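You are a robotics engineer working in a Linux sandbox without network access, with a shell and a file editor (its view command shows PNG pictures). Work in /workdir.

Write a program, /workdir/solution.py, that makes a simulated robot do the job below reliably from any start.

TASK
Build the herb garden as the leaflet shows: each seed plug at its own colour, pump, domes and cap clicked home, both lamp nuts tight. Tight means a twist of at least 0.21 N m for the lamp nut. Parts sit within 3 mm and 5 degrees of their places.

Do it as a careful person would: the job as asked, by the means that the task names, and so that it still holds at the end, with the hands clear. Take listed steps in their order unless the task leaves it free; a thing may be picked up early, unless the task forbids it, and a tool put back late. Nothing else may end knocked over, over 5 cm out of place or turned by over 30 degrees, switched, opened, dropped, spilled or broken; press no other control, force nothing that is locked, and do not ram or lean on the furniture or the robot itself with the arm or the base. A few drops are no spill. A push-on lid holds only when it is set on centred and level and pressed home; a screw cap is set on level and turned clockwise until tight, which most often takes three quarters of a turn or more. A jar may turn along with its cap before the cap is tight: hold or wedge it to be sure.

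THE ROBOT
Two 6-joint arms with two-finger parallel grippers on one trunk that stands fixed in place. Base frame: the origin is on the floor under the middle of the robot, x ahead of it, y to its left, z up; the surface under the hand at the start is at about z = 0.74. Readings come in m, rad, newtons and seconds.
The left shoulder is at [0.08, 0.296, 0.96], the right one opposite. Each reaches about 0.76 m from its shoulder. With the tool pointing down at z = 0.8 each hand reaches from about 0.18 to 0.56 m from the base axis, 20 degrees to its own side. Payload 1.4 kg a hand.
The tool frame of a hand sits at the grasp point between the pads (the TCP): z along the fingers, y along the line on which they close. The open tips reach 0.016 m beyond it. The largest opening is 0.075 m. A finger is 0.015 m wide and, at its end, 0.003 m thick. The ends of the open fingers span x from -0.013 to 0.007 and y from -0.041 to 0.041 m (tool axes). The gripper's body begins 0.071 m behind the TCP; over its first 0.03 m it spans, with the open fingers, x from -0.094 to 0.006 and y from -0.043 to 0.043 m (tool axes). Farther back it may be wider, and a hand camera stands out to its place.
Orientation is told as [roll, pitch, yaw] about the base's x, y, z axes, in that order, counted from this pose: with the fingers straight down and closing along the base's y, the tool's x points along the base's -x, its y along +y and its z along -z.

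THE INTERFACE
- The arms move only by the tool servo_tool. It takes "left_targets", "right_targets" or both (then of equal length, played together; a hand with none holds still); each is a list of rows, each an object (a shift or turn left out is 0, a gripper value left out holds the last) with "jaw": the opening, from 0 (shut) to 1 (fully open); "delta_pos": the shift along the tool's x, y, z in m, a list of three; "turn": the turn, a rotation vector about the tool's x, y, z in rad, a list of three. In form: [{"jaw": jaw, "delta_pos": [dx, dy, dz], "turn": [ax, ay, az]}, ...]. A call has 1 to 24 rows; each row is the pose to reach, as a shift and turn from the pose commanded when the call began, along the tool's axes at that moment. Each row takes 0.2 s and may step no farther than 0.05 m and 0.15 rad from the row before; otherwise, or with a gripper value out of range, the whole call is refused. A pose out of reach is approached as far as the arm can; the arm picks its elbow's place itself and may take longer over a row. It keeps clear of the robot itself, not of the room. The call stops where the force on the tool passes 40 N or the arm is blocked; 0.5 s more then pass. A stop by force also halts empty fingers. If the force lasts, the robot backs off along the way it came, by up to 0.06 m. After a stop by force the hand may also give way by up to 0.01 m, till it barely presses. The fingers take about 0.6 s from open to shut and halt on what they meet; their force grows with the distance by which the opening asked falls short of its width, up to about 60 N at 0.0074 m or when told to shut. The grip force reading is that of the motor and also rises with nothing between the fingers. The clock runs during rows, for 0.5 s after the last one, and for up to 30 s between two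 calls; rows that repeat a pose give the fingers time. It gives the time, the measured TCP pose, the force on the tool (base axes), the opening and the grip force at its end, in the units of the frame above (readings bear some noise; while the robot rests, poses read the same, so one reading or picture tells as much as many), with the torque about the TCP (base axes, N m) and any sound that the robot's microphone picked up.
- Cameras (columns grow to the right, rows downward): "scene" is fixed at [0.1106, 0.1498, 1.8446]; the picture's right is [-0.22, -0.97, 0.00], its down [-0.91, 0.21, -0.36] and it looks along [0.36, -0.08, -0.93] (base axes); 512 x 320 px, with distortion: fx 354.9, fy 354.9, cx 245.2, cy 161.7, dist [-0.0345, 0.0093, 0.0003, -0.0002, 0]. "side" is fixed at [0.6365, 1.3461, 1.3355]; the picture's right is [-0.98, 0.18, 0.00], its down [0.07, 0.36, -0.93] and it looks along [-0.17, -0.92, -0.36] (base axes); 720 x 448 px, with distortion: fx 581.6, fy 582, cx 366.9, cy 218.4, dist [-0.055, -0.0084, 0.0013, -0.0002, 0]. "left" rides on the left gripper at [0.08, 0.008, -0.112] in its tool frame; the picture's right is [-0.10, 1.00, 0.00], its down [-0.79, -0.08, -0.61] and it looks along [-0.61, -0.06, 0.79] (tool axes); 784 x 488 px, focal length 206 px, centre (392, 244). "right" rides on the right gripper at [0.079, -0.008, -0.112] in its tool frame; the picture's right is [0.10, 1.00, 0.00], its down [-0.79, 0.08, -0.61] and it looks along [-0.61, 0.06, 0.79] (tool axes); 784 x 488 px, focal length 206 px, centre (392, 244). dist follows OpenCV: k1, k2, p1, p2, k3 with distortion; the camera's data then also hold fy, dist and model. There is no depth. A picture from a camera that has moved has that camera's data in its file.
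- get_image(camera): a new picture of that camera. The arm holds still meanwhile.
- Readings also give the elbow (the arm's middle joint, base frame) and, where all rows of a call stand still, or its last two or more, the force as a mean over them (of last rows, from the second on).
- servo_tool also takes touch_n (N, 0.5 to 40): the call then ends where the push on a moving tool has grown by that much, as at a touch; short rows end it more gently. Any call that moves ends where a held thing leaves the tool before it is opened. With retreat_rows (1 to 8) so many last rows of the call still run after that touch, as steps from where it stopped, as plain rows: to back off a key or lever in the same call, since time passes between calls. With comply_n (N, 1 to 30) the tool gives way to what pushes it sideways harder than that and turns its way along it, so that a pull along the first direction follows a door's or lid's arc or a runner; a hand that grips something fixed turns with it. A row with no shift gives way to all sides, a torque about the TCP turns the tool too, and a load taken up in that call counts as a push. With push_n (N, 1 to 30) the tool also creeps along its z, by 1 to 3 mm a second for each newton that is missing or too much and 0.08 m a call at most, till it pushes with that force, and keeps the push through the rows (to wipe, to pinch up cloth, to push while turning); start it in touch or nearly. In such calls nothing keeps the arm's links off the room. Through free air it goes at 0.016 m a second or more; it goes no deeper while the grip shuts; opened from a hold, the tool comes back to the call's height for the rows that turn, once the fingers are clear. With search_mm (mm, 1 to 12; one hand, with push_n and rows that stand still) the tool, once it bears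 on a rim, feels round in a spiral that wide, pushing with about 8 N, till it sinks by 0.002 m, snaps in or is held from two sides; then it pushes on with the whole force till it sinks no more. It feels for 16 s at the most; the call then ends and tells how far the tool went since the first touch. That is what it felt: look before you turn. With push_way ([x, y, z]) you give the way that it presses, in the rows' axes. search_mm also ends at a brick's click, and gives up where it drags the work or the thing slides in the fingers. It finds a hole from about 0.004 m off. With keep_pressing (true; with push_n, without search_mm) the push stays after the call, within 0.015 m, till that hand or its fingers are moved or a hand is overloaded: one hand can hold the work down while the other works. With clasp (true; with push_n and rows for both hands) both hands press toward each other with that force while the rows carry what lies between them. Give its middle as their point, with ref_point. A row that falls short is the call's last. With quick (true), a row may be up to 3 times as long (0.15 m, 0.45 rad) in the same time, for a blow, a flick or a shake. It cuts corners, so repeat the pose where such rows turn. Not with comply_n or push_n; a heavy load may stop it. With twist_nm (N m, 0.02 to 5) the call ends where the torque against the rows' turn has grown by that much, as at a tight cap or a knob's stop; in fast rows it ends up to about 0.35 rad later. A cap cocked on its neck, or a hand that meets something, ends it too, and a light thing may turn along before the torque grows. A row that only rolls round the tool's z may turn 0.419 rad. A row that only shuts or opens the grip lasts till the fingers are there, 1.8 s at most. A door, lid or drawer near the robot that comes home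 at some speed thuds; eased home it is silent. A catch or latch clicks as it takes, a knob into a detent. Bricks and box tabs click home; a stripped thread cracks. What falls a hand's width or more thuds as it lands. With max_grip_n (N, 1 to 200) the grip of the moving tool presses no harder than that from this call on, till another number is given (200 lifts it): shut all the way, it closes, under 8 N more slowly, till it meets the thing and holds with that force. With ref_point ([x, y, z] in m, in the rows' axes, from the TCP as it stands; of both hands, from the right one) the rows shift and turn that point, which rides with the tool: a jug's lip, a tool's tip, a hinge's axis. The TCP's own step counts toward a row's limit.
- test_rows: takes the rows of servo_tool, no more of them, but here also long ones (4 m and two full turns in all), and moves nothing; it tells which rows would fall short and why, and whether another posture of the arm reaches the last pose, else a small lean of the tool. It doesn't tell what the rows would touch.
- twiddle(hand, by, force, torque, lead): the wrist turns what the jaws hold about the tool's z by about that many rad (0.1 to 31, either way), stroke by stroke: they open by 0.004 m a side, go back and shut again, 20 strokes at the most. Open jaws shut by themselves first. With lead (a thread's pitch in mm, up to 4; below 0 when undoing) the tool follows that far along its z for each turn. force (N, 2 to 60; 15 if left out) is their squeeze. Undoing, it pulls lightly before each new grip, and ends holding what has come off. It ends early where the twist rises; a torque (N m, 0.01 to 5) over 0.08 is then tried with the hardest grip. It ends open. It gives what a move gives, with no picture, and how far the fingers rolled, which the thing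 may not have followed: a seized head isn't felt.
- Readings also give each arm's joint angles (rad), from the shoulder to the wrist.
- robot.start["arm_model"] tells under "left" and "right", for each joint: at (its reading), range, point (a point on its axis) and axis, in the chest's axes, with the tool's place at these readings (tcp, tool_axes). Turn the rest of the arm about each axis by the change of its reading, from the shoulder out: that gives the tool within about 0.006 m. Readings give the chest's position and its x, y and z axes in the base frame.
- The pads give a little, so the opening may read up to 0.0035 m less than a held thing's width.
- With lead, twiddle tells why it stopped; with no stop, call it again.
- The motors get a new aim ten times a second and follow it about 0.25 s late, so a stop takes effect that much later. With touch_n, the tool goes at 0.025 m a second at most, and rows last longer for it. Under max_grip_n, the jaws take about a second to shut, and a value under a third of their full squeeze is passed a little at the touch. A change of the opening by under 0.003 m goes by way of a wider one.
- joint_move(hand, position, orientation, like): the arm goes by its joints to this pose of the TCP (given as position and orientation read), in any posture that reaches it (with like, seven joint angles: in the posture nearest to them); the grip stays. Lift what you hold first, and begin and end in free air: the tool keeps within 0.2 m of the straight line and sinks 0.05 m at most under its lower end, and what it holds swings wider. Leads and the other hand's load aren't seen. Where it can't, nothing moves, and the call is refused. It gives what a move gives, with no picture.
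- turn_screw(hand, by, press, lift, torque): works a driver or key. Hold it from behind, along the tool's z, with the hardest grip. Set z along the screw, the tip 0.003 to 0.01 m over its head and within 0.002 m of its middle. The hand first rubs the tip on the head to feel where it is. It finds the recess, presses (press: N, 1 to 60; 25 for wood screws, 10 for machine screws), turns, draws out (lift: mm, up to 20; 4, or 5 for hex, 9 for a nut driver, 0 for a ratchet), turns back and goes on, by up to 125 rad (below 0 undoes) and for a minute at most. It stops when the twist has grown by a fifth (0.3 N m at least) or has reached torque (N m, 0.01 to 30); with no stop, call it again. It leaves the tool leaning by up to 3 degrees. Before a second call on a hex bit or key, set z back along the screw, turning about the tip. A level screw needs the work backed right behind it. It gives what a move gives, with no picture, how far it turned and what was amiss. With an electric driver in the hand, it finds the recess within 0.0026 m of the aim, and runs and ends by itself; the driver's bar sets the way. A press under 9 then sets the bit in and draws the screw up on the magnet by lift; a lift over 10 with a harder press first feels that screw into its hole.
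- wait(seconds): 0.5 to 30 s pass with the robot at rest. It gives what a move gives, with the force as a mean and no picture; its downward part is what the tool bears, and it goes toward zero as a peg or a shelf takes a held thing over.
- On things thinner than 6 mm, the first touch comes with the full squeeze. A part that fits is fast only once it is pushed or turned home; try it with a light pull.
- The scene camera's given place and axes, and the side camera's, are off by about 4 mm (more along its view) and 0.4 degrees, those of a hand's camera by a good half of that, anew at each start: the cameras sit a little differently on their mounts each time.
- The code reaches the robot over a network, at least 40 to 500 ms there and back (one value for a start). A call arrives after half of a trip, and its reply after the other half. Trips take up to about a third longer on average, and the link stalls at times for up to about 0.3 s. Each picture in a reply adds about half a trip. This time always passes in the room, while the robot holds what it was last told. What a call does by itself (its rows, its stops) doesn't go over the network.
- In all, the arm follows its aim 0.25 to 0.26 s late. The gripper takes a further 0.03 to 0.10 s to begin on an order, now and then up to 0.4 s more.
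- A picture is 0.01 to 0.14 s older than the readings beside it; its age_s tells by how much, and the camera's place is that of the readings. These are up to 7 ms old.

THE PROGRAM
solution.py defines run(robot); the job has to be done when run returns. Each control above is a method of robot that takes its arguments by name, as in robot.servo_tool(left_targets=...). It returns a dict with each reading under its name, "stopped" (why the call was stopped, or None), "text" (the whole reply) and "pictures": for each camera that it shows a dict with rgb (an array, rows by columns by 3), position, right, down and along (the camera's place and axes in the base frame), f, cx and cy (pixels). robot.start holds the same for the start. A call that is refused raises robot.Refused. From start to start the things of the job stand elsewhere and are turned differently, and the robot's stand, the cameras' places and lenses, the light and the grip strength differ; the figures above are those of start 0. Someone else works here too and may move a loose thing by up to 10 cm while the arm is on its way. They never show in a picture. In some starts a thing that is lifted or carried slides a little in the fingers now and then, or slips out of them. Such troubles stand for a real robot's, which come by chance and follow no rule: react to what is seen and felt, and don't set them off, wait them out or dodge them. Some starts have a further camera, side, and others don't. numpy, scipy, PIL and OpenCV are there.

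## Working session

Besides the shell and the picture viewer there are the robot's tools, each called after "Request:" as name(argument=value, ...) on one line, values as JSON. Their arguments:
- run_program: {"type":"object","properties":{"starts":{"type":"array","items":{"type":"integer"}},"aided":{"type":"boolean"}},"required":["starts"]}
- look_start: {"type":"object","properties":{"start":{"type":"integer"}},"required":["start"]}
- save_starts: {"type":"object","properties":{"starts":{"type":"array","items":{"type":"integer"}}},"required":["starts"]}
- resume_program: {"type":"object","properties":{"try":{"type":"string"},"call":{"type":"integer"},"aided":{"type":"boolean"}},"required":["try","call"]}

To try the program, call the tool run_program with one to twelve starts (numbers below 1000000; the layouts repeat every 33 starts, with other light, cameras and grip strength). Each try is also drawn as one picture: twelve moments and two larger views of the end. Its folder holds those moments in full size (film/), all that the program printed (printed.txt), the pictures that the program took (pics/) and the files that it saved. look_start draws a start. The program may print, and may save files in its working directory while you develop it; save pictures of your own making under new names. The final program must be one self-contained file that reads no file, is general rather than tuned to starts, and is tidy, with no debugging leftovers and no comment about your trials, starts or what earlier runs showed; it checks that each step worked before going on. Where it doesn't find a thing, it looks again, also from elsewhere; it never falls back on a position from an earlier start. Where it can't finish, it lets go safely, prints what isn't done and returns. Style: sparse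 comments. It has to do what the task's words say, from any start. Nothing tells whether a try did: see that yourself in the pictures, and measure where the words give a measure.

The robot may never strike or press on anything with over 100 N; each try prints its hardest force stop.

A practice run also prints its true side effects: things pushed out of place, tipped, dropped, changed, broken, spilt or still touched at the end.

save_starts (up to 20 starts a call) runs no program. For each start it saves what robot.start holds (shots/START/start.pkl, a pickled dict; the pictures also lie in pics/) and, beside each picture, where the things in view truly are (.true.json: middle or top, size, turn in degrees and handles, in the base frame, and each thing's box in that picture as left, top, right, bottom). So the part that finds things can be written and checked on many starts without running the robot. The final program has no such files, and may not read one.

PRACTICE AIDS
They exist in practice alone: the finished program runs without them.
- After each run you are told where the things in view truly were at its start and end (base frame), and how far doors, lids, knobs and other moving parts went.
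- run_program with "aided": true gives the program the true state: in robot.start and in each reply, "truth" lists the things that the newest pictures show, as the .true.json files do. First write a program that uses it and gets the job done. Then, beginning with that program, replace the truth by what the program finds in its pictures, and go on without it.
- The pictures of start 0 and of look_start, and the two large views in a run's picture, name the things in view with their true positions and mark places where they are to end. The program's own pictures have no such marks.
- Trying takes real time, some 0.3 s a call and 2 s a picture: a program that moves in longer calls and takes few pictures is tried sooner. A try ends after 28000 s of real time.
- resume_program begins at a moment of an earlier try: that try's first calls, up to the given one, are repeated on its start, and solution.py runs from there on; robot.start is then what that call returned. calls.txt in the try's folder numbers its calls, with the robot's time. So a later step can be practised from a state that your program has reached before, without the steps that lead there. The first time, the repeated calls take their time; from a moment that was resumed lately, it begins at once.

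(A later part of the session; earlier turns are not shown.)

```bash
cd /workdir && cat src/07_world.py src/08_arm.py
```

```text
# ---------------------------------------------------------------- finding things

def tint(rgb):
    total = rgb[..., 0] + rgb[..., 1] + rgb[..., 2] + 20
    return np.log(total), (rgb[..., 0] - rgb[..., 1]) / total, (rgb[..., 1] - rgb[..., 2]) / total


def resemblance(rgb, colour):
    """1 where the colours agree and about 0 for the table's wood."""
    seen, wanted, wood = tint(rgb), tint(np.float32(colour)), tint(np.float32(WOOD))
    hue = (seen[1] - wanted[1]) ** 2 + (seen[2] - wanted[2]) ** 2
    gap = (wood[1] - wanted[1]) ** 2 + (wood[2] - wanted[2]) ** 2
    return np.exp(-hue / np.maximum(0.32 * gap, 0.006) - (seen[0] - wanted[0]) ** 2 / 0.32)


def hollows(view):
    light = tint(np.float32(view.rgb))[0]
    return np.clip(4 * (cv2.blur(light, (31, 31)) - light), 0, 1)


def glints(view):
    blue = cv2.GaussianBlur(np.log(np.float32(view.rgb[..., 2]) + 20), (0, 0), 1)
    return np.clip(2 * cv2.morphologyEx(blue, cv2.MORPH_TOPHAT, np.ones((13, 13), np.uint8)), 0, 1)


class Slices:
    """Level maps of the table, each the mean of what the views show at one height."""

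    def __init__(self, views, bounds, cell, screens=()):
        self.views, self.corner, self.cell, self.screens = views, bounds[0], cell, screens
        self.size = tuple(int(n) for n in (bounds[1] - bounds[0]) / cell)

    def at(self, height, cue):
        total, count = np.zeros((2, *self.size[::-1]), np.float32)
        for view in self.views:
            C, eye = inv(view.T) @ pose((*self.corner, height)), view.T[:3, 3]
            H = view.lens @ (C[:3, (0, 1, 3)] * (self.cell, self.cell, 1))
            warp = functools.partial(cv2.warpPerspective, M=H, dsize=self.size,
                                     flags=cv2.INTER_LINEAR | cv2.WARP_INVERSE_MAP)
            seen = warp(np.uint8(~view.hidden))
            seen &= np.add.outer(H[2, 1] * np.arange(self.size[1]), H[2, 0] * np.arange(self.size[0])) > -H[2, 2]
            for T, shape in self.screens:
                corners = carry(T, shape.corners)
                if height + 5 * MM < corners[:, 2].max() < eye[2] - 0.02:
                    stretch = (eye[2] - height) / (eye[2] - np.maximum(corners[:, 2:], height))
                    shadow = (eye[:2] + (corners[:, :2] - eye[:2]) * stretch - self.corner) / self.cell
                    cv2.fillConvexPoly(seen, cv2.convexHull(np.int32(shadow.round())), 0)
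            total += seen * (warp(cue(view)) if callable(cue) else resemblance(warp(view.rgb) * view.arm.balance, cue))
            count += seen
        return total / (count + 1)

    def candidates(self, kind, rest, floor):
        """Poses at which a part's marks stand out, the likeliest first."""
        shape = SHAPES[kind]
        if kind == 'rack':
            marks = [(0.019, hollows, [Solid(WOOD, pocket) for pocket in shape.solids[0].pockets])]
        elif kind == 'tank':
            marks = [(0.069, WHITE, [Solid(WHITE, shape.solids[0].body)])]
        elif kind == 'stand':
            marks = [(level, glints, shape.solids) for level in (0.157, 0.172)]
        else:
            level = LEVELS[kind] * MM if tilt_of(rest) < 0.1 else carry(rest, shape.centre)[2]
            marks = [(level, colour, [s for s in shape.solids if s.colour == colour])
                     for colour in dict.fromkeys(s.colour for s in shape.solids)]
        period = SYMMETRY.get(kind, 1) if abs(rest[2, 2]) > 0.99 else 360
        yaws = np.arange(0, period * DEG, 2 * self.cell / shape.radius)
        half = int((shape.radius + 0.015) / self.cell)
        y, x = np.mgrid[-half:half + 1, -half:half + 1] * self.cell
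        scores = np.zeros((len(yaws), *self.size[::-1]), np.float32)
        for level, cue, solids in marks:
            points = carry(inv(rest), np.c_[x.ravel(), y.ravel(), np.full(x.size, level)])
            inside = Shape(*solids).distance(points).reshape(x.shape) < 0
            if inside.any():
                gap = self.cell * (cv2.distanceTransform(np.uint8(~inside), cv2.DIST_L2, 5) - 0.5)
                around = (gap > 3 * MM) & (gap < 14 * MM)
                picture = self.at(floor + level, cue)
                kernel = np.float32(inside / inside.sum() - around / around.sum())
                for score, yaw in zip(scores, yaws):
                    turned = cv2.warpAffine(kernel, cv2.getRotationMatrix2D((half, half), -yaw / DEG, 1), kernel.shape)
                    score += cv2.filter2D(picture, -1, turned)
        best = scores.max(0)
        while best.max() > 0.1:
            row, column = np.unravel_index(best.argmax(), best.shape)
            place = self.corner + np.array([column, row]) * self.cell
            dbg2(kind, place, best.max())
            yield pose((*place, floor), rz(yaws[scores[:, row, column].argmax()])) @ rest
            cv2.circle(best, (int(column), int(row)), int(0.022 / self.cell), 0, -1)


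LEVELS = {'bar': 15.8, 'deck': 4.6, 'basket': 37, 'dome': 24, 'cap': 15, 'nut': 10, 'pump': 24,
          **dict.fromkeys(HERBS, 54)}


def best_views(views, T, shape, others, number):
    def amount(view):
        return Outline(view, T, shape, view.robot() + others).weight.sum() if view.shows(T, shape) else 0
    return sorted(views, key=amount)[:-number - 1:-1]


def likeness(views, T, shape, others, solids=None):
    """How well the views show a shape's own colours where it would be seen."""
    corners = np.vstack([s.body.corners for s in solids or shape.solids])
    points = carry(T, corners.min(0) + np.ptp(corners, axis=0) * (0.5 + 0.45 * np.tanh(DRAWS[:120, :3])))
    marks = [0]
    for view in views:
        eye, pixels = view.T[:3, 3], view.pixels(carry(inv(view.T), points))
        _, colour, owner = cast([Posed(T, shape)] + view.robot() + others, eye, unit(points - eye))
        seen = (owner == 0) & view.contains(pixels)
        marks.extend(np.nan_to_num(resemblance(view.colours(pixels[None])[0], colour)[seen], nan=0.8))
    return np.mean(marks)


class Thing(Frame):
    def __init__(self, belief, kind, T, sigma, parent=None):
        super().__init__(belief, T, sigma, parent)
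        self.kind, self.shape = kind, SHAPES[kind]

    @property
    def middle(self):
        return carry(self.T, self.shape.centre)


class World:
    """The things on the table, as far as they are known."""

    def __init__(self, belief, views):
        self.belief = belief
        self.things, self.changed = [], False
        slices = Slices(views, np.array([(0.1, -0.9), (1.1, 0.9)]), 5 * MM)
        wood = np.argwhere(cv2.medianBlur(slices.at(TABLE, WOOD), 5) > 0.6)[:, ::-1]
        self.bounds = slices.corner + slices.cell * np.percentile(wood, (0.3, 99.7), axis=0)
        slab = box(*(self.bounds[1] - self.bounds[0]) / MM, -30, -15)
        self.backdrop = Posed(pose((*self.bounds.mean(0), TABLE)), Shape(Solid(WOOD, slab)))

    def all(self, *kinds):
        return [thing for thing in self.things if thing.kind in kinds]

    def scene(self, *without):
        return [Posed(thing.T, thing.shape) for thing in self.things if thing not in without] + [self.backdrop]

    def missing(self, kind):
        return COUNTS.get(kind, 1) - len(self.all(kind))

    def observe(self, view, thing):
        return observe(view, thing.T, thing.jacobian(), thing.shape, self.scene(thing))

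    def track(self, view, thing):
        """Measures a thing in a view, and seeks it close by if it is not quite where it was."""
        match = self.observe(view, thing)
        if match.support < 0.55 and match.amount > 10:
            others, shape = self.scene(thing), thing.shape
            A = adjoint(inv(thing.T) @ pose(thing.middle))
            sigmas = [doubt((s, s, 0.5), (0.3, 0.3, min(20, 0.06 * s / shape.radius))) for s in (3, 8)]
            sigmas += [doubt(s, min(12, 0.1 * s / shape.radius)) for s in (2, 4)]
            found = max((fit([view], thing.T, shape, A * sigma ** 2 @ A.T, others) for sigma in sigmas),
                        key=lambda found: found.support - 5 * abs((found.T - thing.T)[2, 3]))
            dbg('    sought', thing.kind, '%.2f %.2f' % (match.support, found.support), difference(thing.T, found.T) / doubt(1, 1))
            if found.support > max(0.55, match.support + 0.15):
                step = difference(thing.T, found.T)
                thing.nudge(step)
                thing.loosen(np.repeat(norm(step.reshape(2, 3), axis=1), 3))
                match = self.observe(view, thing)
        return match

    def add(self, kind, T, views):
        thing = Thing(self.belief, kind, T, doubt(2, (1, 1, 4 * (kind in SYMMETRY))))
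        for view in best_views(views, T, thing.shape, self.scene(), 10 if thing.shape.radius > 0.1 else 4):
            self.observe(view, thing)
        self.things.append(thing)
        return thing

    def floor_under(self, point, *without):
        return max(TABLE, point[2] - cast(self.scene(*without), point, -EZ[None])[0][0])

    def ground(self, thing, floor):
        """Takes in that a part rests on a level floor."""
        T = levelled(thing.kind, thing.T)
        T = raised(T, floor - carry(T, thing.shape.corners)[:, 2].min())
        thing.loosen(np.r_[0, 0, 0.5, 1 / thing.shape.levers[:2], 0] * MM)
        return thing.pin(T, doubt((FREE, FREE, 0.2), (0.05, 0.05, FREE)), pose(thing.middle))

    def judge(self, kind, T, views):
        """Refines a candidate and tells how well it explains the views."""
        shape, others = SHAPES[kind], self.scene()
        if shape.radius < 0.1:
            T = raised(T, self.floor_under(carry(T, shape.centre)) - carry(T, shape.corners)[:, 2].min())
        views = best_views(views, T, shape, others, 5)
        A = adjoint(inv(T) @ pose(carry(T, shape.centre)))
        turn = (0.3, 0.3, 0.3 / shape.radius)
        if kind not in SYMMETRY and abs(T[2, 2]) > 0.99:
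            turn = 0
        for shift in (9, 3) if shape.radius > 0.1 else (3,):
            match = fit(views, T, shape, A * doubt((shift, shift, 1 if self.things else 6), turn) ** 2 @ A.T, others)
            T = match.T
        alike = likeness(views, T, shape, others) * (kind not in HERBS or self.herb_at(views, T) == kind)
        dbg2('   ', kind, match.T[:3, 3], 'support %.2f alike %.2f amount %d' % (match.support, alike, match.amount))
        return match.support * alike * match.amount / (match.amount + 3 + 2500 * shape.radius ** 2), match.T

    def has_room(self, T, shape):
        points = carry(T, shape.centre + 0.7 * (shape.points - shape.centre))
        for thing in self.things:
            local = carry(inv(thing.T), points)
            behind = (local[:, 0] > 0) & (np.abs(local[:, 1]) < thing.shape.high[1] + 0.01)
            if (behind if thing.kind == 'leaflet' else thing.shape.distance(local) < 0).mean() > 0.15:
                return False
        return True

    def detect(self, views, kinds, least=0.33, rests=((False, 0),)):
        """Adds the missing things of these kinds that the views show, upright or tipped, at heights over the table."""
        screens = [Posed(t.T, t.shape) for t in self.all('tank', 'leaflet')]
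        judged = []
        for kind, (tipped, height) in itertools.product(filter(self.missing, kinds), rests):
            shape, wanted = SHAPES[kind], self.missing(kind)
            slices = Slices(views, self.bounds, (5 if shape.radius > 0.14 else 2.5) * MM, screens * (height == 0))
            for R in TIPPED.get(kind, []) if tipped else [np.eye(3)]:
                free = (T for T in slices.candidates(kind, resting(kind, R), TABLE + height) if self.has_room(T, shape))
                for T in itertools.islice(free, wanted + (4 if kind in SMALL else 12)):
                    if sum(score > 0.52 and k == kind for score, _, k in judged) >= wanted:
                        break
                    judged.append((*self.judge(kind, T, views), kind))
        for score, T, kind in sorted(judged, key=lambda entry: -entry[0]):
            shape = SHAPES[kind]
            if score > least and self.missing(kind) and self.has_room(T, shape):
                if kind == 'tank':
                    T = T @ pose(R=rz(np.pi * (T[0, 1] < 0)))
                    T = T @ pose(R=rz(np.pi * (likeness(views, T, shape, [], shape.solids[-1:]) < 0.2)))
                thing = self.add(kind, T, views)
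                self.ground(thing, TABLE if shape.radius > 0.1 else self.floor_under(thing.middle, thing))
                dbg('found', kind, T[:3, 3], '%.2f' % score, round(tilt_of(T) / DEG))

    def herb_at(self, views, T, *without):
        """The herb whose colour the head of a plug shows best."""
        return max(HERBS, key=lambda herb: likeness(views, T, SHAPES[herb], self.scene(*without), SHAPES[herb].solids[1:]))

    def find_leaflet(self, views, spots):
        """The leaflet is the leaning plane that holds most of the spots high over the table."""
        shape = SHAPES['leaflet']
        spots = spots[(np.abs(spots - (0.85, 0, 0.9)) < (0.2, 0.45, 0.07)).all(1)]
        feet = [(spots @ rz(yaw)) - np.outer(spots[:, 2] - TABLE, EX * 150 / 260) for yaw in np.arange(-20, 21) * DEG]
        k = np.argmin([np.median(np.abs(f[:, 0] - np.median(f[:, 0]))) for f in feet])
        x = np.median(feet[k][:, 0])
        y = np.percentile(feet[k][np.abs(feet[k][:, 0] - x) < 0.01, 1], (1, 99)).mean()
        T = pose(R=rz((k - 20) * DEG)) @ pose((x, y, TABLE))
        match = max((fit(views, T @ pose(EY * y), shape, np.diag(doubt((4, 10, 0), (0, 0, 1)) ** 2), self.scene())
                     for y in (-0.04, -0.02, 0, 0.02, 0.04)), key=lambda match: match.support)
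        dbg('leaflet', T[:3, 3], difference(T, match.T), match.support)
        self.things.append(Thing(self.belief, 'leaflet', match.T, 0))

    def survey(self, views, spots=None):
        for kind in ('bar', 'deck', 'tank'):
            self.detect(views, [kind])
        if self.missing('leaflet'):
            self.find_leaflet(views, spots)
        self.detect(views, ['rack'])
        if self.missing('holder'):
            self.detect(views, ['stand'], 0.45)
        for stand in self.all('stand'):
            self.things.remove(stand)
            self.things.append(Thing(self.belief, 'holder', np.eye(4), 0, stand))
            self.things.extend(Thing(self.belief, 'post', pose(at), doubt(0.4, (0.5, 0.5, 2)), stand) for at in STORED)
        self.detect(views, SMALL, 0.42)
        self.detect(views, SMALL, 0.42, [(False, 0), (True, 0)])
        self.detect(views, SMALL, 0.27, list(itertools.product((False, True), (0, 0.012, 0.07))))

    def lose(self, thing):
        self.things, self.changed = [other for other in self.things if other is not thing], True

    def review(self, views):
        """Checks that the things are still where they were, and seeks those that are not."""
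        for thing in self.all('tank', 'deck', 'bar', *SMALL):
            if not thing.parent:
                best = best_views(views, thing.T, thing.shape, self.scene(thing), 3)
                matches = [match for match in (self.track(view, thing) for view in best) if match.amount > 10]
                laden = any(other.parent is thing for other in self.things)
                if matches and np.median([match.support for match in matches]) < SEEN and not laden:
                    dbg('gone', thing.kind)
                    self.lose(thing)
        self.survey(views)
        self.changed = False
# ---------------------------------------------------------------- arms

class Mishap(Exception):
    """A step did not go as it should."""


class Arm:
    """One arm: what it was told, what it reads and where its hand truly is."""

    FRICTION = np.array([8.5, 8, 6.5, 7.5, 13, 13]) / 1000
    STIFFNESS = np.array([80, 80, 80, 10, 10, 10])

    def __init__(self, robot, belief, side):
        self.side, self.sign = side, SIDES[side]
        self.model = ArmModel(belief, side)
        self.posture = self.held = None
        self.balance = np.ones(3, np.float32)
        self.drag = np.array([self.FRICTION, self.FRICTION])
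        self.aim = self.command = self.angles(robot.start)
        self.read(robot.start)
        picture = robot.get_image(camera=side)['pictures'][side]
        lens = pose(picture['position'], rot(rotvec(np.c_[picture['right'], picture['down'], picture['along']])))
        self.camera = Frame(belief, inv(shoulder(side) @ forward(self.aim)) @ lens, doubt((1.6, 2, 3), 0.22), self)

    def mirrored(self, q):
        """The left arm's joint angles, turned into this arm's."""
        return np.array(q) * (self.sign, 1, 1, 1, self.sign, self.sign)

    def angles(self, reply):
        """The joint readings, made finer by the tool's position, which is told with more digits."""
        q = reply[self.side + '_joint angles']
        q = self.mirrored([-q[0], q[1], q[3], q[4], q[5] - np.pi / 2, q[6]])
        miss = reply[self.side + '_position'] - (shoulder(self.side) @ forward(q))[:3, 3]
        return q + 0.3 * np.linalg.pinv(levers(q)[:3]) @ miss

    def read(self, reply):
        q = self.angles(reply)
        self.width = reply[self.side + '_width']
        if not self.posture or (q != self.posture.q).any():
            drive = np.clip((self.aim - q) / (0.5 * self.friction(q, 1)), -1, 1)
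            drive[4] = np.clip(drive[4] - self.model.weight(q)[4] / 0.06, -1, 1)
            self.posture = Posture(self.model, q, drive, self.posture)
            self.q = q - self.model.backlash.value * drive

    @property
    def T(self):
        return self.posture.T

    def jacobian(self):
        return self.posture.jacobian()

    def levers(self, point):
        return levers(self.posture.angles, carry(inv(self.T), point))

    def predict(self, q):
        return self.model.base.T @ forward(q + self.model.error(q) + self.posture.value)

    def reach(self, T, margin=0.07):
        """Rough joint angles for a pose of the hand, or None."""
        true = inverse(inv(self.model.base.T) @ T)
        if true is not None and joint_margin(true - self.model.offset.value) >= margin:
            return true - self.model.offset.value
        return None

    def solve(self, T):
        q = self.reach(T, 0)
        if q is None:
            raise Mishap('a pose is out of reach')
        true = q + self.model.offset.value - self.posture.value
        for _ in range(4):
            q = true - self.model.error(q)
        return q

    def line(self, T, step=0.012, turn=0.08):
        """Joint angles along the straight way to a pose."""
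        start = self.T
        twist = difference(start, T)
        count = int(max(norm(twist[:3]) / step, norm(twist[3:]) / turn)) + 1
        return [self.solve(start @ small(twist * (k + 1) / count)) for k in range(count)]

    def friction(self, q, way):
        """How far each joint stays behind its aim when it goes one way or the other."""
        return way * (np.where(way > 0, *self.drag) + 0.1 * np.abs(self.model.weight(q)) / self.STIFFNESS)

    def learn(self, way):
        """Corrects the friction by where the joints stopped."""
        excess = np.clip(way * (self.aim - self.q - self.friction(self.q, way)), -0.012, 0.012)
        self.drag = np.clip(self.drag + 0.25 * excess * [way > 0, way < 0], 0, 0.022)

    def lead(self, way):
        """Aims that run ahead of a way by as much as friction holds each joint back."""
        strain, aims = (self.aim - self.q) / self.friction(self.q, 1), []
        for before, q in zip([self.q] + way, way):
            strain = np.clip(0.4 * np.clip(strain, -1, 1) + (q - before) / 0.002, -1, 1)
            aims.append(q + self.friction(q, strain))
        return aims

    def bearing(self, q):
        """What has to be added to an aim to bear the load."""
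        return WEIGHTS.get(self.held and self.held.kind, 0) * levers(q)[2] / self.STIFFNESS

    def pushing(self, q, force, point):
        """The aim at which the arm, held at q, pushes down through a point of the room."""
        give = -force * levers(q + self.model.offset.value, carry(inv(self.predict(q)), point))[2] / self.STIFFNESS
        return q + give + self.friction(q, np.clip(give / 0.02, -1, 1)) * (0, 1, 1, 0, 0, 0)


def rows_needed(start, end, shift, turn):
    for count in itertools.count(max(1, int(np.abs(end - start).max() / turn / 2))):
        poses = [forward(q) for q in np.linspace(start, end, count + 1)]
        steps = np.array([difference(a, b) for a, b in zip(poses, poses[1:])])
        if norm(steps[:, :3], axis=1).max() <= shift and norm(steps[:, 3:], axis=1).max() <= turn:
            return count


def sweep(*corners):
    """Joint angles from the first corner through the others, a row apart and slower toward the end."""
    way = [q for a, b in zip(corners, corners[1:]) for q in np.linspace(a, b, rows_needed(a, b, 0.035, 0.12), False)]
    return way[1:] + [way[-1] + share * (corners[-1] - way[-1]) for share in (0.65, 0.93, 1)]


def settling(way):
    """Rows to stand still after a way: a nearly stretched arm is slow to come to rest."""
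    delay = 7 / (np.array(way)[::-1, 2] - STRAIGHT)
    return max(1, int((np.abs(delay - delay[0]) - np.arange(len(way))).max()) - 1)


class Body:
    """Both arms and the calls that drive them."""

    def __init__(self, robot):
        self.robot = robot
        self.belief, self.sounds = Belief(), ''
        self.arms = self.left, self.right = [Arm(robot, self.belief, side) for side in SIDES]

    def play(self, ways, width=None, **options):
        """Sends the arms through their aims, side by side, and returns the last reply."""
        jaw = {} if width is None else {'jaw': float(np.clip(width / OPEN, 0, 1))}
        ways = {arm: [q + arm.bearing(q) for q in way] for arm, way in ways.items()}
        rows = [np.array([arm.command for arm in ways])]
        for k in range(max(map(len, ways.values()))):
            aims = np.clip([way[min(k, len(way) - 1)] for way in ways.values()], JOINT_LOW - 0.03, JOINT_HIGH + 0.03)
            count = max(rows_needed(a, b, 0.049, 0.148) for a, b in zip(rows[-1], aims))
            rows.extend(np.linspace(rows[-1], aims, count + 1)[1:])
        for first in range(1, len(rows), 24):
            part = dict(zip(ways, np.swapaxes(rows[first:first + 24], 0, 1)))
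            for arm, aims in part.items():
                steps = [difference(forward(arm.command), forward(q)).round(7).tolist() for q in aims]
                options[arm.side + '_targets'] = [dict(delta_pos=step[:3], turn=step[3:], **jaw) for step in steps]
            reply = self.robot.servo_tool(**options)
            for arm, aims in part.items():
                arm.command = arm.angles(reply) if reply['stopped'] else aims[-1]
                arm.aim = arm.command - arm.bearing(arm.command)
            for arm in self.arms:
                arm.read(reply)
            self.sounds += reply['text'].partition('heard:')[2]
            dbg_reply(reply)
            if reply['stopped']:
                break
        return reply

    def picture(self, arm):
        return View(arm, self.robot.get_image(camera=arm.side)['pictures'][arm.side])
```

```bash
cd /workdir && cat src/09_motion.py src/10_grasps.py
```

```text
# ---------------------------------------------------------------- moving and looking

HOME = (0.45, 0.0, 1.35, 1.45, 0, 0)
SURVEY = [(0.0, 0.12, 1.27, 1.48, 0.0, 0.0), (0.68, 0.47, 1.07, 1.46, -0.28, -0.9), (0.4, 0.7, 0.72, 1.36, -0.12, -0.9),
          (-0.15, 0.7, 0.72, 1.36, -0.22, 0.41), (-0.71, 0.72, 0.73, 1.21, 0.25, -0.4),
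          (-0.61, 0.41, 1.23, 1.4, 0.1, 0.9), (0.06, 0.16, 1.54, 1.06, 0.0, 0.0)]
VARIANTS = [(0, 0, 0, 0, 0, 0), (0.12, -0.1, 0.12, -0.1, 0, 0.4), (0.22, 0.04, -0.06, -0.15, 0, -0.4)]
ROOMY = 0.03


def clearance(balls, things, floor=TABLE):
    """The least gap between each set of balls and the things or the table."""
    points, radii = balls[..., :3].reshape(-1, 3), balls[..., 3].ravel()
    bottoms = points[:, 2] - radii
    gaps = np.minimum(bottoms - floor, ROOMY)
    for thing in things:
        T, shape = thing.T, thing.shape
        corners = carry(T, shape.corners)
        low, high = corners.min(0), corners.max(0)
        near = np.flatnonzero(bottoms < high[2] + ROOMY)
        for k in (1, 0):
            near = near[np.abs(points[near, k] - (low[k] + high[k]) / 2) < (high[k] - low[k]) / 2 + radii[near] + ROOMY]
        if len(near):
            gaps[near] = np.minimum(gaps[near], shape.distance(carry(inv(T), points[near])) - radii[near])
    return gaps.reshape(balls.shape[:-1]).min(-1)


def arm_balls(arm, q, width):
    T, points, _ = linkage(q + arm.model.offset.value)
    balls = hand_balls(round(width, 3))
    centres = np.vstack([carry(T, balls[:, :3]), np.linspace(points[3], points[2], 7)])
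    return np.c_[carry(arm.model.base.T, centres), np.r_[balls[:, 3], 0.05, [0.04] * 6]]


def shape_balls(T, shape):
    return np.c_[carry(T, shape.points), np.zeros(len(shape.points))]


class Mover(Body):
    """Moves the arms clear of the things and keeps track of these."""

    world = None

    def tour(self, variant=0):
        """Pictures from all over the table; each variant looks from somewhere else."""
        views, twist = [], np.array(VARIANTS[variant])
        tops = [carry(t.T, t.shape.corners)[:, 2].max() for t in self.world.all('post')] if self.world else []
        height = 0.07 * (max(tops, default=0) > TABLE + 0.19)
        for stops in zip(SURVEY, SURVEY[:1] + SURVEY[-2:0:-1] + SURVEY[-1:]):
            goals = {arm: lifted(arm.mirrored(q + twist), height) for arm, q in zip(self.arms, stops)}
            self.follow({arm: sweep(arm.q, q) for arm, q in goals.items()})
            views.extend(self.picture(arm) for arm in self.arms)
        return views

    def survey(self):
        """Calibrates the arms and finds the things."""
        views = self.tour()
        for arm in self.arms:
            own = [view for view in views if view.arm is arm]
            balance_colours(own)
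            calibrate_mount(own)
        spots = calibrate(self.belief, views)
        self.world = World(self.belief, views)
        self.world.survey(views, spots)
        if any(map(self.world.missing, KINDS)):
            self.world.survey(views + self.tour(1), spots)

    def resurvey(self, *wanted):
        """Finds out what has moved, and looks from elsewhere too while a wanted thing is missing."""
        self.withdraw(self.arms)
        views = []
        for variant in range(len(VARIANTS)):
            views = views[-14:] + self.tour(variant)
            self.world.review(views)
            dbg_tour(self, views)
            if not any(map(self.world.missing, wanted)):
                break

    def obstacles(self, *without):
        return [thing for thing in self.world.things if thing not in without]

    def gaps(self, arm, way, width):
        balls = np.array([arm_balls(arm, q, width) for q in way])
        if arm.held:
            load = [shape_balls(arm.predict(q) @ arm.held.local, arm.held.shape) for q in way]
            balls = np.concatenate([balls, load], axis=1)
        travel = np.r_[0, np.cumsum(norm(np.diff(balls[..., :3], axis=0), axis=2).mean(1))]
        return clearance(balls, self.obstacles(arm.held)), travel

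    def route(self, arm, goal, width):
        """The lowest way to a posture that keeps clear of everything."""
        tried = []
        for rises in sorted(itertools.product((0, 0.04, 0.09, 0.15, 0.22), repeat=2), key=sum):
            way = sweep(arm.q, *[lifted(q, rise) for q, rise in zip((arm.q, goal), rises) if rise], goal)
            fine = [arm.q] + [q for a, b in zip([arm.q] + way, way) for q in ((a + b) / 2, b)]
            gaps, travel = self.gaps(arm, fine, max(width, arm.width))
            needed = np.minimum(gaps[0] + 0.15 * travel, gaps[-1] + 0.15 * (travel[-1] - travel)) - MM
            tried.append(((gaps - np.minimum(needed, 0.025)).min(), way))
            if tried[-1][0] >= 0:
                return way
        slack, way = max(tried, key=lambda entry: entry[0])
        dbg('tight route', slack, [round(t[0] * 1000) for t in tried], (gaps * 1000).round())
        if slack < -0.015:
            raise Mishap('there is no free way for the arm')
        return way

    def follow(self, ways, width=None, **options):
        aims = {arm: arm.lead(way) for arm, way in ways.items()}
        rest = max(settling([arm.q] + way) for arm, way in ways.items())
        if self.play({arm: way + way[-1:] * rest for arm, way in aims.items()}, width, **options)['stopped']:
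            raise Mishap('a move was stopped')

    def withdraw(self, arms):
        ways = {arm: self.route(arm, arm.mirrored(HOME), 0) for arm in arms
                if np.abs(arm.q - arm.mirrored(HOME)).max() > 0.1}
        if ways:
            self.follow(ways)

    def go(self, goals, width=None):
        """Moves arms to postures; an arm with no goal gets out of the way first."""
        self.withdraw([arm for arm in self.arms if arm not in goals])
        self.follow({arm: self.route(arm, q, width or 0) for arm, q in goals.items()}, width)

    def glide(self, goals, step=0.012, **options):
        """Moves hands straight to poses."""
        self.follow({arm: arm.line(T, step) for arm, T in goals.items()}, **options)

    def rise(self, arms, height):
        """Lifts hands straight up, or as nearly so as they can."""
        ways = {}
        for arm in arms:
            try:
                ways[arm] = arm.line(raised(arm.T, height))
            except Mishap:
                ways[arm] = [lifted(arm.q, share * height) for share in (0.25, 0.5, 0.75, 1)]
        self.follow(ways)

    def jaws(self, arms, width, rows=2, **options):
        """Opens or shuts grippers on slack arms."""
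        self.play({arm: [arm.q] * rows for arm in arms}, width, **options)

    def trim(self, goals, points, turning):
        """Takes out small level errors at a point of each hand with the wrist, which sticks least."""
        rows, ways = {}, {}
        for arm, T in goals.items():
            now, point, count = arm.T, carry(inv(arm.T), points[arm]), 2 + turning
            miss = np.r_[(carry(T, point) - carry(now, point))[:2], rotvec(T[:3, :3] @ now[:3, :3].T)[2]]
            step = np.zeros(6)
            step[3:3 + count] = np.linalg.solve(levers(arm.posture.angles, point)[[0, 1, 5][:count], 3:3 + count],
                                                miss[:count])
            way = ways[arm] = np.sign(step) * (np.abs(step) > 0.0015)
            slack, friction = arm.q + np.clip(arm.aim - arm.q, -0.002, 0.002) * (way == 0), arm.friction(arm.q, way)
            run_up, aim = slack - friction - 0.012 * way, slack + step + friction
            rows[arm] = [run_up, run_up, aim - 0.01 * way, aim, aim]
            dbg_trim(arm, step)
        if self.play(rows)['stopped']:
            raise Mishap('a move was stopped')
        for arm, way in ways.items():
            arm.learn(way)

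    def look(self, arm, *things):
        """Takes a picture and corrects the belief by it. Tells how well each given thing showed."""
        view, world = self.picture(arm), self.world
        eye = view.T[:3, 3]
        marks = [t for t in self.obstacles(*things) if t.kind != 'leaflet' and view.shows(t.T, t.shape)]
        marks = sorted(marks, key=lambda t: norm(t.middle - eye) - t.shape.radius)[:4]
        matches = [world.observe(view, mark) for mark in marks] + [world.track(view, thing) for thing in things]
        for mark, match in zip(marks, matches):
            world.changed |= mark.kind in SMALL and not mark.parent and match.amount > 30 and match.support < 0.3
        dbg_view(self, view, things, matches, marks)
        return matches[len(marks):]
# ---------------------------------------------------------------- choosing grasps

Grip = namedtuple('Grip', 'widths tips force')
Hold = namedtuple('Hold', 'cost arm lean azimuth width G')


def all_round(width):
    return dict.fromkeys(range(0, 360, 15), width)


# A part's width (mm) at each turn of the hand about it, the height of the fingertips on it, and the squeeze.
GRIPS = {'basket': Grip(all_round(33), 41.5, 20), 'dome': Grip(all_round(39.8), 12, 45),
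         'cap': Grip(all_round(35.6), 4.5, 50), 'nut': Grip(all_round(30.4), 3, 25),
         'deck': Grip(all_round(26.6), 8, 50), 'pump': Grip({0: 31.7, 90: 39.7, 180: 31.7, 270: 39.7}, 11, 55),
         'post': Grip(dict.fromkeys((0, 90, 180, 270), 15.8), 122, 50), 'bar': Grip({0: 48, 180: 48}, 3, 30),
         'tank': Grip({90: 37, 270: 37}, 55, 35), **dict.fromkeys(HERBS, Grip(all_round(24), 48.5, 20))}
LEANS = (0, 10, 20, 30, 40, 50, 57)
STEEP_LEANS = (-45, -38, 63, 70)
SPARE = 0.014
PAD = np.array([0.5, 0, 10]) * MM


@functools.lru_cache(maxsize=None)
def grasp_pose(kind, lean, azimuth):
    """The hand's pose in a part's axes."""
    tips = max(6.1 * np.sin(lean * DEG), -4.2 * np.sin(lean * DEG)) + 6 * max(np.cos(lean * DEG), 0)
    return pose(EZ * (GRIPS[kind].tips + tips) * MM, rz(azimuth * DEG) @ ry(-lean * DEG) @ DOWN) @ pose(-PAD)


def hover_height(kind):
    return max(0.03, SHAPES[kind].high[2] - GRIPS[kind].tips * MM + 0.012)


def awkwardness(q, T, gap):
    lean = 180 - tilt_of(T) / DEG
    return (abs(lean - 10) / 15 + (q[5] / 1.2) ** 2 + 2 * abs(q[4]) + 6 * max(0, 0.75 - q[2])
            + 6 * max(0, 0.2 - joint_margin(q)) + 500 * max(0, 0.008 - gap))


def matching(kind, picks, puts):
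    """The cheapest pair of holds that are one and the same grip on a part."""
    period = SYMMETRY.get(kind, 1)
    cheapest = {(hold.arm, hold.lean, hold.azimuth % period): hold for hold in reversed(puts)}
    pairs = [(pick, cheapest.get((pick.arm, pick.lean, pick.azimuth % period))) for pick in picks]
    return min(((pick.cost + put.cost, pick, put) for pick, put in pairs if put), key=lambda p: p[0], default=None)


class Planner(Mover):
    """Decides how to hold a part, and where to set it down between two grips."""

    def rate(self, arm, poses, width, rise, things, margin=0.07):
        """The cost of each pose of the hand; infinite where it can't come down there from above."""
        costs, usable = np.full(len(poses), np.inf), []
        for k, T in enumerate(poses):
            above = arm.reach(raised(T, rise), margin)
            q = None if above is None else arm.reach(T, margin)
            if q is not None:
                usable.append((k, above, arm_balls(arm, q, width)))
        if usable:
            balls = np.array([entry[2] for entry in usable])
            for (k, above, _), gap in zip(usable, clearance(balls, things, TABLE - MM)):
                if gap > 1.5 * MM:
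                    costs[k] = awkwardness(above, poses[k], gap)
        return costs

    def holds(self, thing, T, leans=LEANS, arms=None, at=(0, 0, 0), rise=0, without=()):
        """The ways to hold a part that lies at this pose, the best first."""
        kind, found = thing.kind, []
        widths, things = GRIPS[kind].widths, self.obstacles(thing, *without)
        for arm, width in itertools.product(arms or self.arms, set(widths.values())):
            grips = [(lean, azimuth, pose(at) @ grasp_pose(kind, lean, azimuth))
                     for lean in leans for azimuth in widths if widths[azimuth] == width]
            grips = [grip for grip in grips if abs(T[2] @ grip[2][:, 1]) < 0.3 and T[2] @ grip[2][:, 2] < -0.3]
            costs = self.rate(arm, [T @ G for _, _, G in grips], width * MM + SPARE, max(rise, hover_height(kind)), things)
            found += [Hold(cost + 10 * abs(T[2] @ G[:, 1]), arm, lean, azimuth, width * MM, G)
                      for cost, (lean, azimuth, G) in zip(costs, grips) if cost < np.inf]
        return sorted(found, key=lambda hold: hold.cost)

    def any_holds(self, thing, T):
        return self.holds(thing, T, LEANS + STEEP_LEANS + tuple(range(80, 315, 10) if tilt_of(T) > 0.5 else ()))

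    def spots(self, thing, arms, reserved):
        """Free places for a part, the handiest first."""
        world = self.world
        if thing.kind == 'deck':
            yield carry(world.all('tank')[0].T, EZ * SHAPES['tank'].high[2])
            return
        low, high = world.bounds
        places = np.array(list(itertools.product(*map(np.arange, low + 0.04, high - 0.04, (0.01, 0.01)), [TABLE])))
        bar = world.all('bar')[0]
        if thing.kind != 'nut' and not bar.parent:
            places = np.vstack([places, carry(bar.T, np.linspace((-0.12, 0, 0.0158), (0.12, 0, 0.0158), 25))])
        room = np.full(len(places), 1.0)
        for other in self.obstacles(thing) + reserved:
            outside = np.abs(carry(inv(other.T), places) - other.shape.centre) - (other.shape.high - other.shape.centre)
            level = np.maximum(outside, 0) * norm(other.T[:2, :3], axis=0)
            room = np.minimum(room, norm(level, axis=1) + (other is bar) * (places[:, 2] > TABLE + 0.01))
        cost = 2 * norm(places - thing.middle, axis=1) + 50 * np.maximum(0, 0.065 - room)
        for arm in arms:
            cost += 10 * np.maximum(0, np.abs(norm(places[:, :2] - shoulder(arm.side)[:2, 3], axis=1) - 0.37) - 0.07)
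        cost[room < 0.032] = np.inf
        while cost.min() < np.inf:
            place = places[cost.argmin()]
            cost[norm(places - place, axis=1) < 0.04] = np.inf
            yield place

    def plan(self, thing, puts, reserved=None):
        """The hold with which to pick a part up, and the pose in between, unless that hold is one of the puts."""
        kind, picks = thing.kind, self.any_holds(thing, thing.T)
        if not picks:
            raise Mishap(f'the {kind} cannot be gripped where it is')
        direct = matching(kind, picks, puts)
        if direct:
            return direct[1], None
        arms, options = {hold.arm for hold in picks[:1] + puts[:1]}, []
        rests = [np.eye(3)] + [thing.T[:3, :3]] * int(tilt_of(thing.T) > 0.5)
        for place in itertools.islice(self.spots(thing, arms, reserved or []), 25):
            onward = puts
            for R in rests:
                period = SYMMETRY.get(kind, 1) if R[2, 2] > 0.9 else 360
                for yaw in range(0, period, 30):
                    T = pose(place) @ resting(kind, rz(yaw * DEG) @ R)
                    there = self.any_holds(thing, T)
                    first, second = matching(kind, picks, there), matching(kind, there, onward or there)
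                    if first and second:
                        options.append((first[0] + second[0] + 0.3 * len(options), first[1], T))
                if options:
                    break
                onward = there
            if len(options) >= 3:
                break
        if not options:
            raise Mishap(f'there is no place to set the {kind} down')
        return min(options, key=lambda option: option[0])[1:]
```

```bash
cd /workdir && cat src/11_hands.py
```

```text
# ---------------------------------------------------------------- picking and placing

Aim = namedtuple('Aim', 'point mark turn')
# A rim on which a part can catch: its height over the seat, the play there and how far past it is past (mm).
Gate = namedtuple('Gate', 'height play bite', defaults=[2.5])
HOPS = np.array([(0, 0), (0, 0), (1, 0), (-1, 0), (0, 1), (0, -1), (2, 0), (-2, 0), (0, 0), (1, 1), (-1, -1),
                 (1, -1), (-1, 1), (3, 0), (-3, 0)])
CLEAR = 7 * MM


class Seat(Frame):
    """Where a part ends, what it passes on its way in, how hard it is pushed and how far the hand may lean."""

    def __init__(self, anchor, place, gates, lean, forces=()):
        self.parent, self.local = anchor, pose(np.array(place) * MM)
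        self.gates, self.forces = gates, forces
        self.overhead = gates[0].height * MM + 0.018
        self.leans = [angle for angle in LEANS + STEEP_LEANS if abs(angle) <= lean]

    def bears(self, thing):
        off = inv(self.T) @ thing.T
        dbg('  in seat', off[:3, 3] / MM, off[:2, 2] / DEG)
        return (norm(carry(off, thing.shape.centre) - thing.shape.centre) < 3.2 * MM
                and tilt_of(off) < (2.5 if thing.kind == 'deck' else 5) * DEG)


class Handler(Planner):
    """Picks parts up, sets them down and fits them."""

    def confirm(self, arm, *things):
        for thing, match in zip(things, self.look(arm, *things)):
            if match.amount > 10 and match.support < SEEN:
                self.world.changed = True
                raise Mishap(f'the {thing.kind} is not where it should be')

    def approach(self, goals, level=1.5 * MM, upright=1.8 * MM, step=0.012):
        """Brings hands straight to poses, and tries again till they are near enough."""
        self.glide(goals, step)
        bias = dict.fromkeys(goals, 0)
        for _ in range(5):
            misses = {arm: T[:3, 3] - arm.T[:3, 3] for arm, T in goals.items()}
            dbg('  approach', *[m / MM for m in misses.values()])
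            far = [arm for arm, miss in misses.items() if abs(miss[2]) > upright or norm(miss) > 0.009]
            near = [arm for arm, miss in misses.items() if norm(miss[:2]) > level]
            if far:
                bias.update({arm: np.clip(bias[arm] + 0.5 * misses[arm][2], -0.005, 0.005) for arm in far})
                self.follow({arm: [arm.solve(raised(goals[arm], bias[arm] + rise)) for rise in (0.009, 0.01, 0.004, 0)]
                             for arm in far})
            elif near:
                self.trim({arm: goals[arm] for arm in near}, {arm: arm.T[:3, 3] for arm in near}, False)
            else:
                return

    def grasp(self, thing, *holds):
        """Closes one hand or both on a part."""
        def goals(rise):
            return {hold.arm: raised(thing.T @ hold.G, rise) for hold in holds}

        rise, width = hover_height(thing.kind), holds[0].width
        arms = list(goals(0))
        self.go({arm: arm.solve(T) for arm, T in goals(rise).items()}, width + SPARE)
        thing.loosen(doubt((0.5, 0.5, 0), 0), np.eye(4))
        for arm in arms:
            self.confirm(arm, thing)
        if max(norm((T - arm.T)[:2, 3]) for arm, T in goals(rise).items()) > 4.5 * MM:
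            self.approach(goals(rise), 4.5 * MM, 6 * MM)
        self.approach(goals(0), *(3 * MM, 3 * MM) * (len(holds) > 1))
        self.jaws(arms, 0, max_grip_n=GRIPS[thing.kind].force)
        dbg('gripped', thing.kind, [(arm.width - width) / MM for arm in arms])
        if any(abs(arm.width - width + MM) > 4 * MM for arm in arms):
            self.jaws(arms, width + SPARE)
            raise Mishap(f'the fingers did not close on the {thing.kind}')

    def sunken(self, thing):
        """How far a part stands below the top of what is close around it."""
        balls = shape_balls(thing.T, thing.shape)
        tops = [carry(other.T, other.shape.corners)[:, 2].max() for other in self.obstacles(thing)
                if other.kind != 'leaflet' and clearance(balls, [other], 0) < 2 * MM]
        return max(tops + [TABLE]) - balls[:, 2].min()

    def pick(self, thing, hold):
        arm = hold.arm
        dbg('pick', thing.kind, arm.side, 'lean', hold.lean, 'cost %.1f' % hold.cost, thing.T[:3, 3])
        self.grasp(thing, hold)
        slid = difference(inv(thing.T) @ arm.T, hold.G) * (1, 0, 1, 0, 1, 0)
        thing.parent, thing.local, arm.held = arm, small(slid) @ inv(hold.G), thing
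        thing.forget(0)
        thing.loosen(doubt((1.2, 0.4, 1.2), (0.7, 1.2, 1)), arm.T)
        self.rise([arm], max(0.03, self.sunken(thing) + 0.012))
        self.confirm(arm, thing)
        dbg('  in hand', difference(hold.G, inv(thing.local)) / doubt(1, 1))

    def unsettle(self, arm):
        """Allows for a held part having shifted between the pads."""
        arm.held.loosen(doubt((0.8, 0.1, 0.8), (0.2, 0.8, 0.2)), arm.T)

    def release(self, arm, *others):
        thing, arm.held = arm.held, None
        thing.attach(None)
        thing.loosen(doubt(1.5, 1.5 * min(1, 0.04 / thing.shape.radius)))
        self.jaws([arm], arm.width + SPARE)
        self.rise([arm], hover_height(thing.kind))
        self.confirm(arm, *others, thing)

    def best_spin(self, arm, T, rise):
        """Of the turns that leave a held part alike, the one that suits the arm best at this pose."""
        thing = arm.held
        spins = [pose(R=rz(angle * DEG)) for angle in range(0, 360, SYMMETRY.get(thing.kind, 10))]
        poses = [T @ spin @ inv(thing.local) for spin in spins]
        costs = self.rate(arm, poses, arm.width + SPARE - 3 * MM, rise - 5 * MM, self.obstacles(thing), 0.02)
        costs += [20 * abs(hand_pose[2, 1]) for hand_pose in poses]
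        if costs.min() == np.inf:
            raise Mishap(f'the {thing.kind} cannot be brought there in this grip')
        return spins[costs.argmin()]

    def set_down(self, arm, T):
        thing = arm.held
        T = T @ self.best_spin(arm, raised(T, 3 * MM), 0.03)
        dbg('set down', thing.kind, T[:3, 3])
        self.go({arm: arm.solve(raised(T, 0.025) @ inv(thing.local))})
        self.unsettle(arm)
        self.confirm(arm, thing)
        self.approach({arm: T @ inv(thing.local)}, 6 * MM, 1.8 * MM)
        self.release(arm)
        self.world.ground(thing, carry(T, thing.shape.corners)[:, 2].min())

    def line_up(self, sight, play, hop=(0, 0)):
        """Puts held points where lowering the shoulders alone will bring them to their marks."""
        seen = tight = play < 1.2 * MM
        for attempt in range(30):
            aims, goals, worst = sight(seen), {}, 0
            for arm, (point, mark, turn) in aims.items():
                sinking, away = arm.levers(point)[:3, 1], unit((mark - arm.camera.T[:3, 3]) * (1, 1, 0))
                miss = mark - point - sinking * (mark - point)[2] / sinking[2]
                miss += 1.3 * play * (hop[0] * away + hop[1] * cross(EZ, away))
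                goals[arm] = pose(point + miss, rz(turn)) @ pose(-point) @ arm.T
                worst = max(worst, norm(miss) + abs(turn) * arm.held.shape.high[0])
                dbg('  line up', 'seen' * seen, miss[:2] / MM, 'turn %.2f tilt' % (turn / DEG), arm.held.T[2, :2] / DEG, 'height %.1f' % ((point - mark)[2] / MM))
            near = bool(worst < play * (1 + 0.05 * attempt))
            if near and (seen or not tight):
                return aims
            seen = near
            if not near and min((point - mark)[2] for point, mark, _ in aims.values()) < 2 * MM:
                self.dip(aims, -CLEAR)
            elif not near:
                self.trim(goals, {arm: aim.point for arm, aim in aims.items()}, any(aim.turn for aim in aims.values()))
        raise Mishap('a part cannot be lined up with its place')

    def dip(self, aims, depth):
        """Moves the shoulders till the held points should be this far under their marks. Tells how far they are."""
        ways, points = {}, {arm: carry(inv(arm.T), aim.point) for arm, aim in aims.items()}
        for arm, (point, mark, _) in aims.items():
            step = np.eye(6)[1] * (mark[2] - depth - point[2]) / arm.levers(point)[2, 1]
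            ways[arm] = list(np.linspace(arm.q, arm.q + step, 4)[1:])
        self.follow(ways)
        return min(aim.mark[2] - carry(arm.T, points[arm])[2] for arm, aim in aims.items())

    def enter(self, sight, gate):
        """Lowers a held part past a rim; when it lands on the rim, lifts it and tries anew close by."""
        for hop in HOPS:
            aims = self.line_up(sight, gate.play * MM, hop)
            for _ in range(2):
                sunk = self.dip(sight(False), (gate.bite + 5) * MM)
                dbg('  sunk %.1f' % (sunk / MM))
                if sunk > gate.bite * MM:
                    return
            self.dip(sight(False), -CLEAR)
            for arm in aims:
                self.unsettle(arm)
            sight(gate.play >= 1.2)
        raise Mishap('a part does not go into its place')

    def present(self, arm, seat):
        """Brings a held part over its seat. Returns how to get the hand's pose at a height there, and a sighting."""
        def over(height):
            return raised(seat.T @ spin, height) @ inv(thing.local)

        def sight(anew, height=0):
            if anew:
                self.confirm(arm, seat.parent, thing)
            turn = wrap(yaw_of(seat.T @ spin) - yaw_of(thing.T)) * (thing.kind in SYMMETRY)
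            return {arm: Aim(thing.T[:3, 3], carry(seat.T, EZ * height), turn)}

        thing = arm.held
        spin = self.best_spin(arm, raised(seat.T, 3 * MM), seat.overhead)
        self.go({arm: arm.solve(over(seat.overhead))})
        self.unsettle(arm)
        sight(True)
        return over, sight

    def press(self, arm, T, seat):
        """Goes straight to a pose and pushes down there, harder each time till it clicks."""
        for force in seat.forces:
            way = arm.line(T, 0.004)
            pushes = [arm.pushing(way[-1], force * share, seat.T[:3, 3]) for share in (0.25, 0.5, 0.75, 1, 1)]
            self.play({arm: arm.lead(way) + pushes})
            dbg('  pressed', force, difference(T, arm.T) / doubt(1, 1), self.sounds)
            if 'snap' in self.sounds:
                break

    def insert(self, arm, seat):
        thing = arm.held
        over, sight = self.present(arm, seat)
        self.sounds = ''
        for gate in seat.gates:
            self.approach({arm: over(gate.height * MM + CLEAR)}, 9 * MM, 4 * MM, 0.006)
            self.enter(functools.partial(sight, height=gate.height * MM), gate)
        if seat.forces:
            self.press(arm, over(0), seat)
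        else:
            self.glide({arm: over(MM)}, 0.004)
        self.world.all('tank')[0].loosen(doubt((0.7, 0.7, 0), (0, 0, 0.2)))
        dbg('  down', (thing.T - seat.T)[:3, 3] / MM)
        if thing.kind == 'deck':
            self.unsettle(arm)
            sight(True)
            if not seat.bears(thing):
                raise Mishap('the deck does not lie flat in the tank')
        self.release(arm, seat.parent)
        if not seat.bears(thing):
            dbg('NOT SEATED')
```

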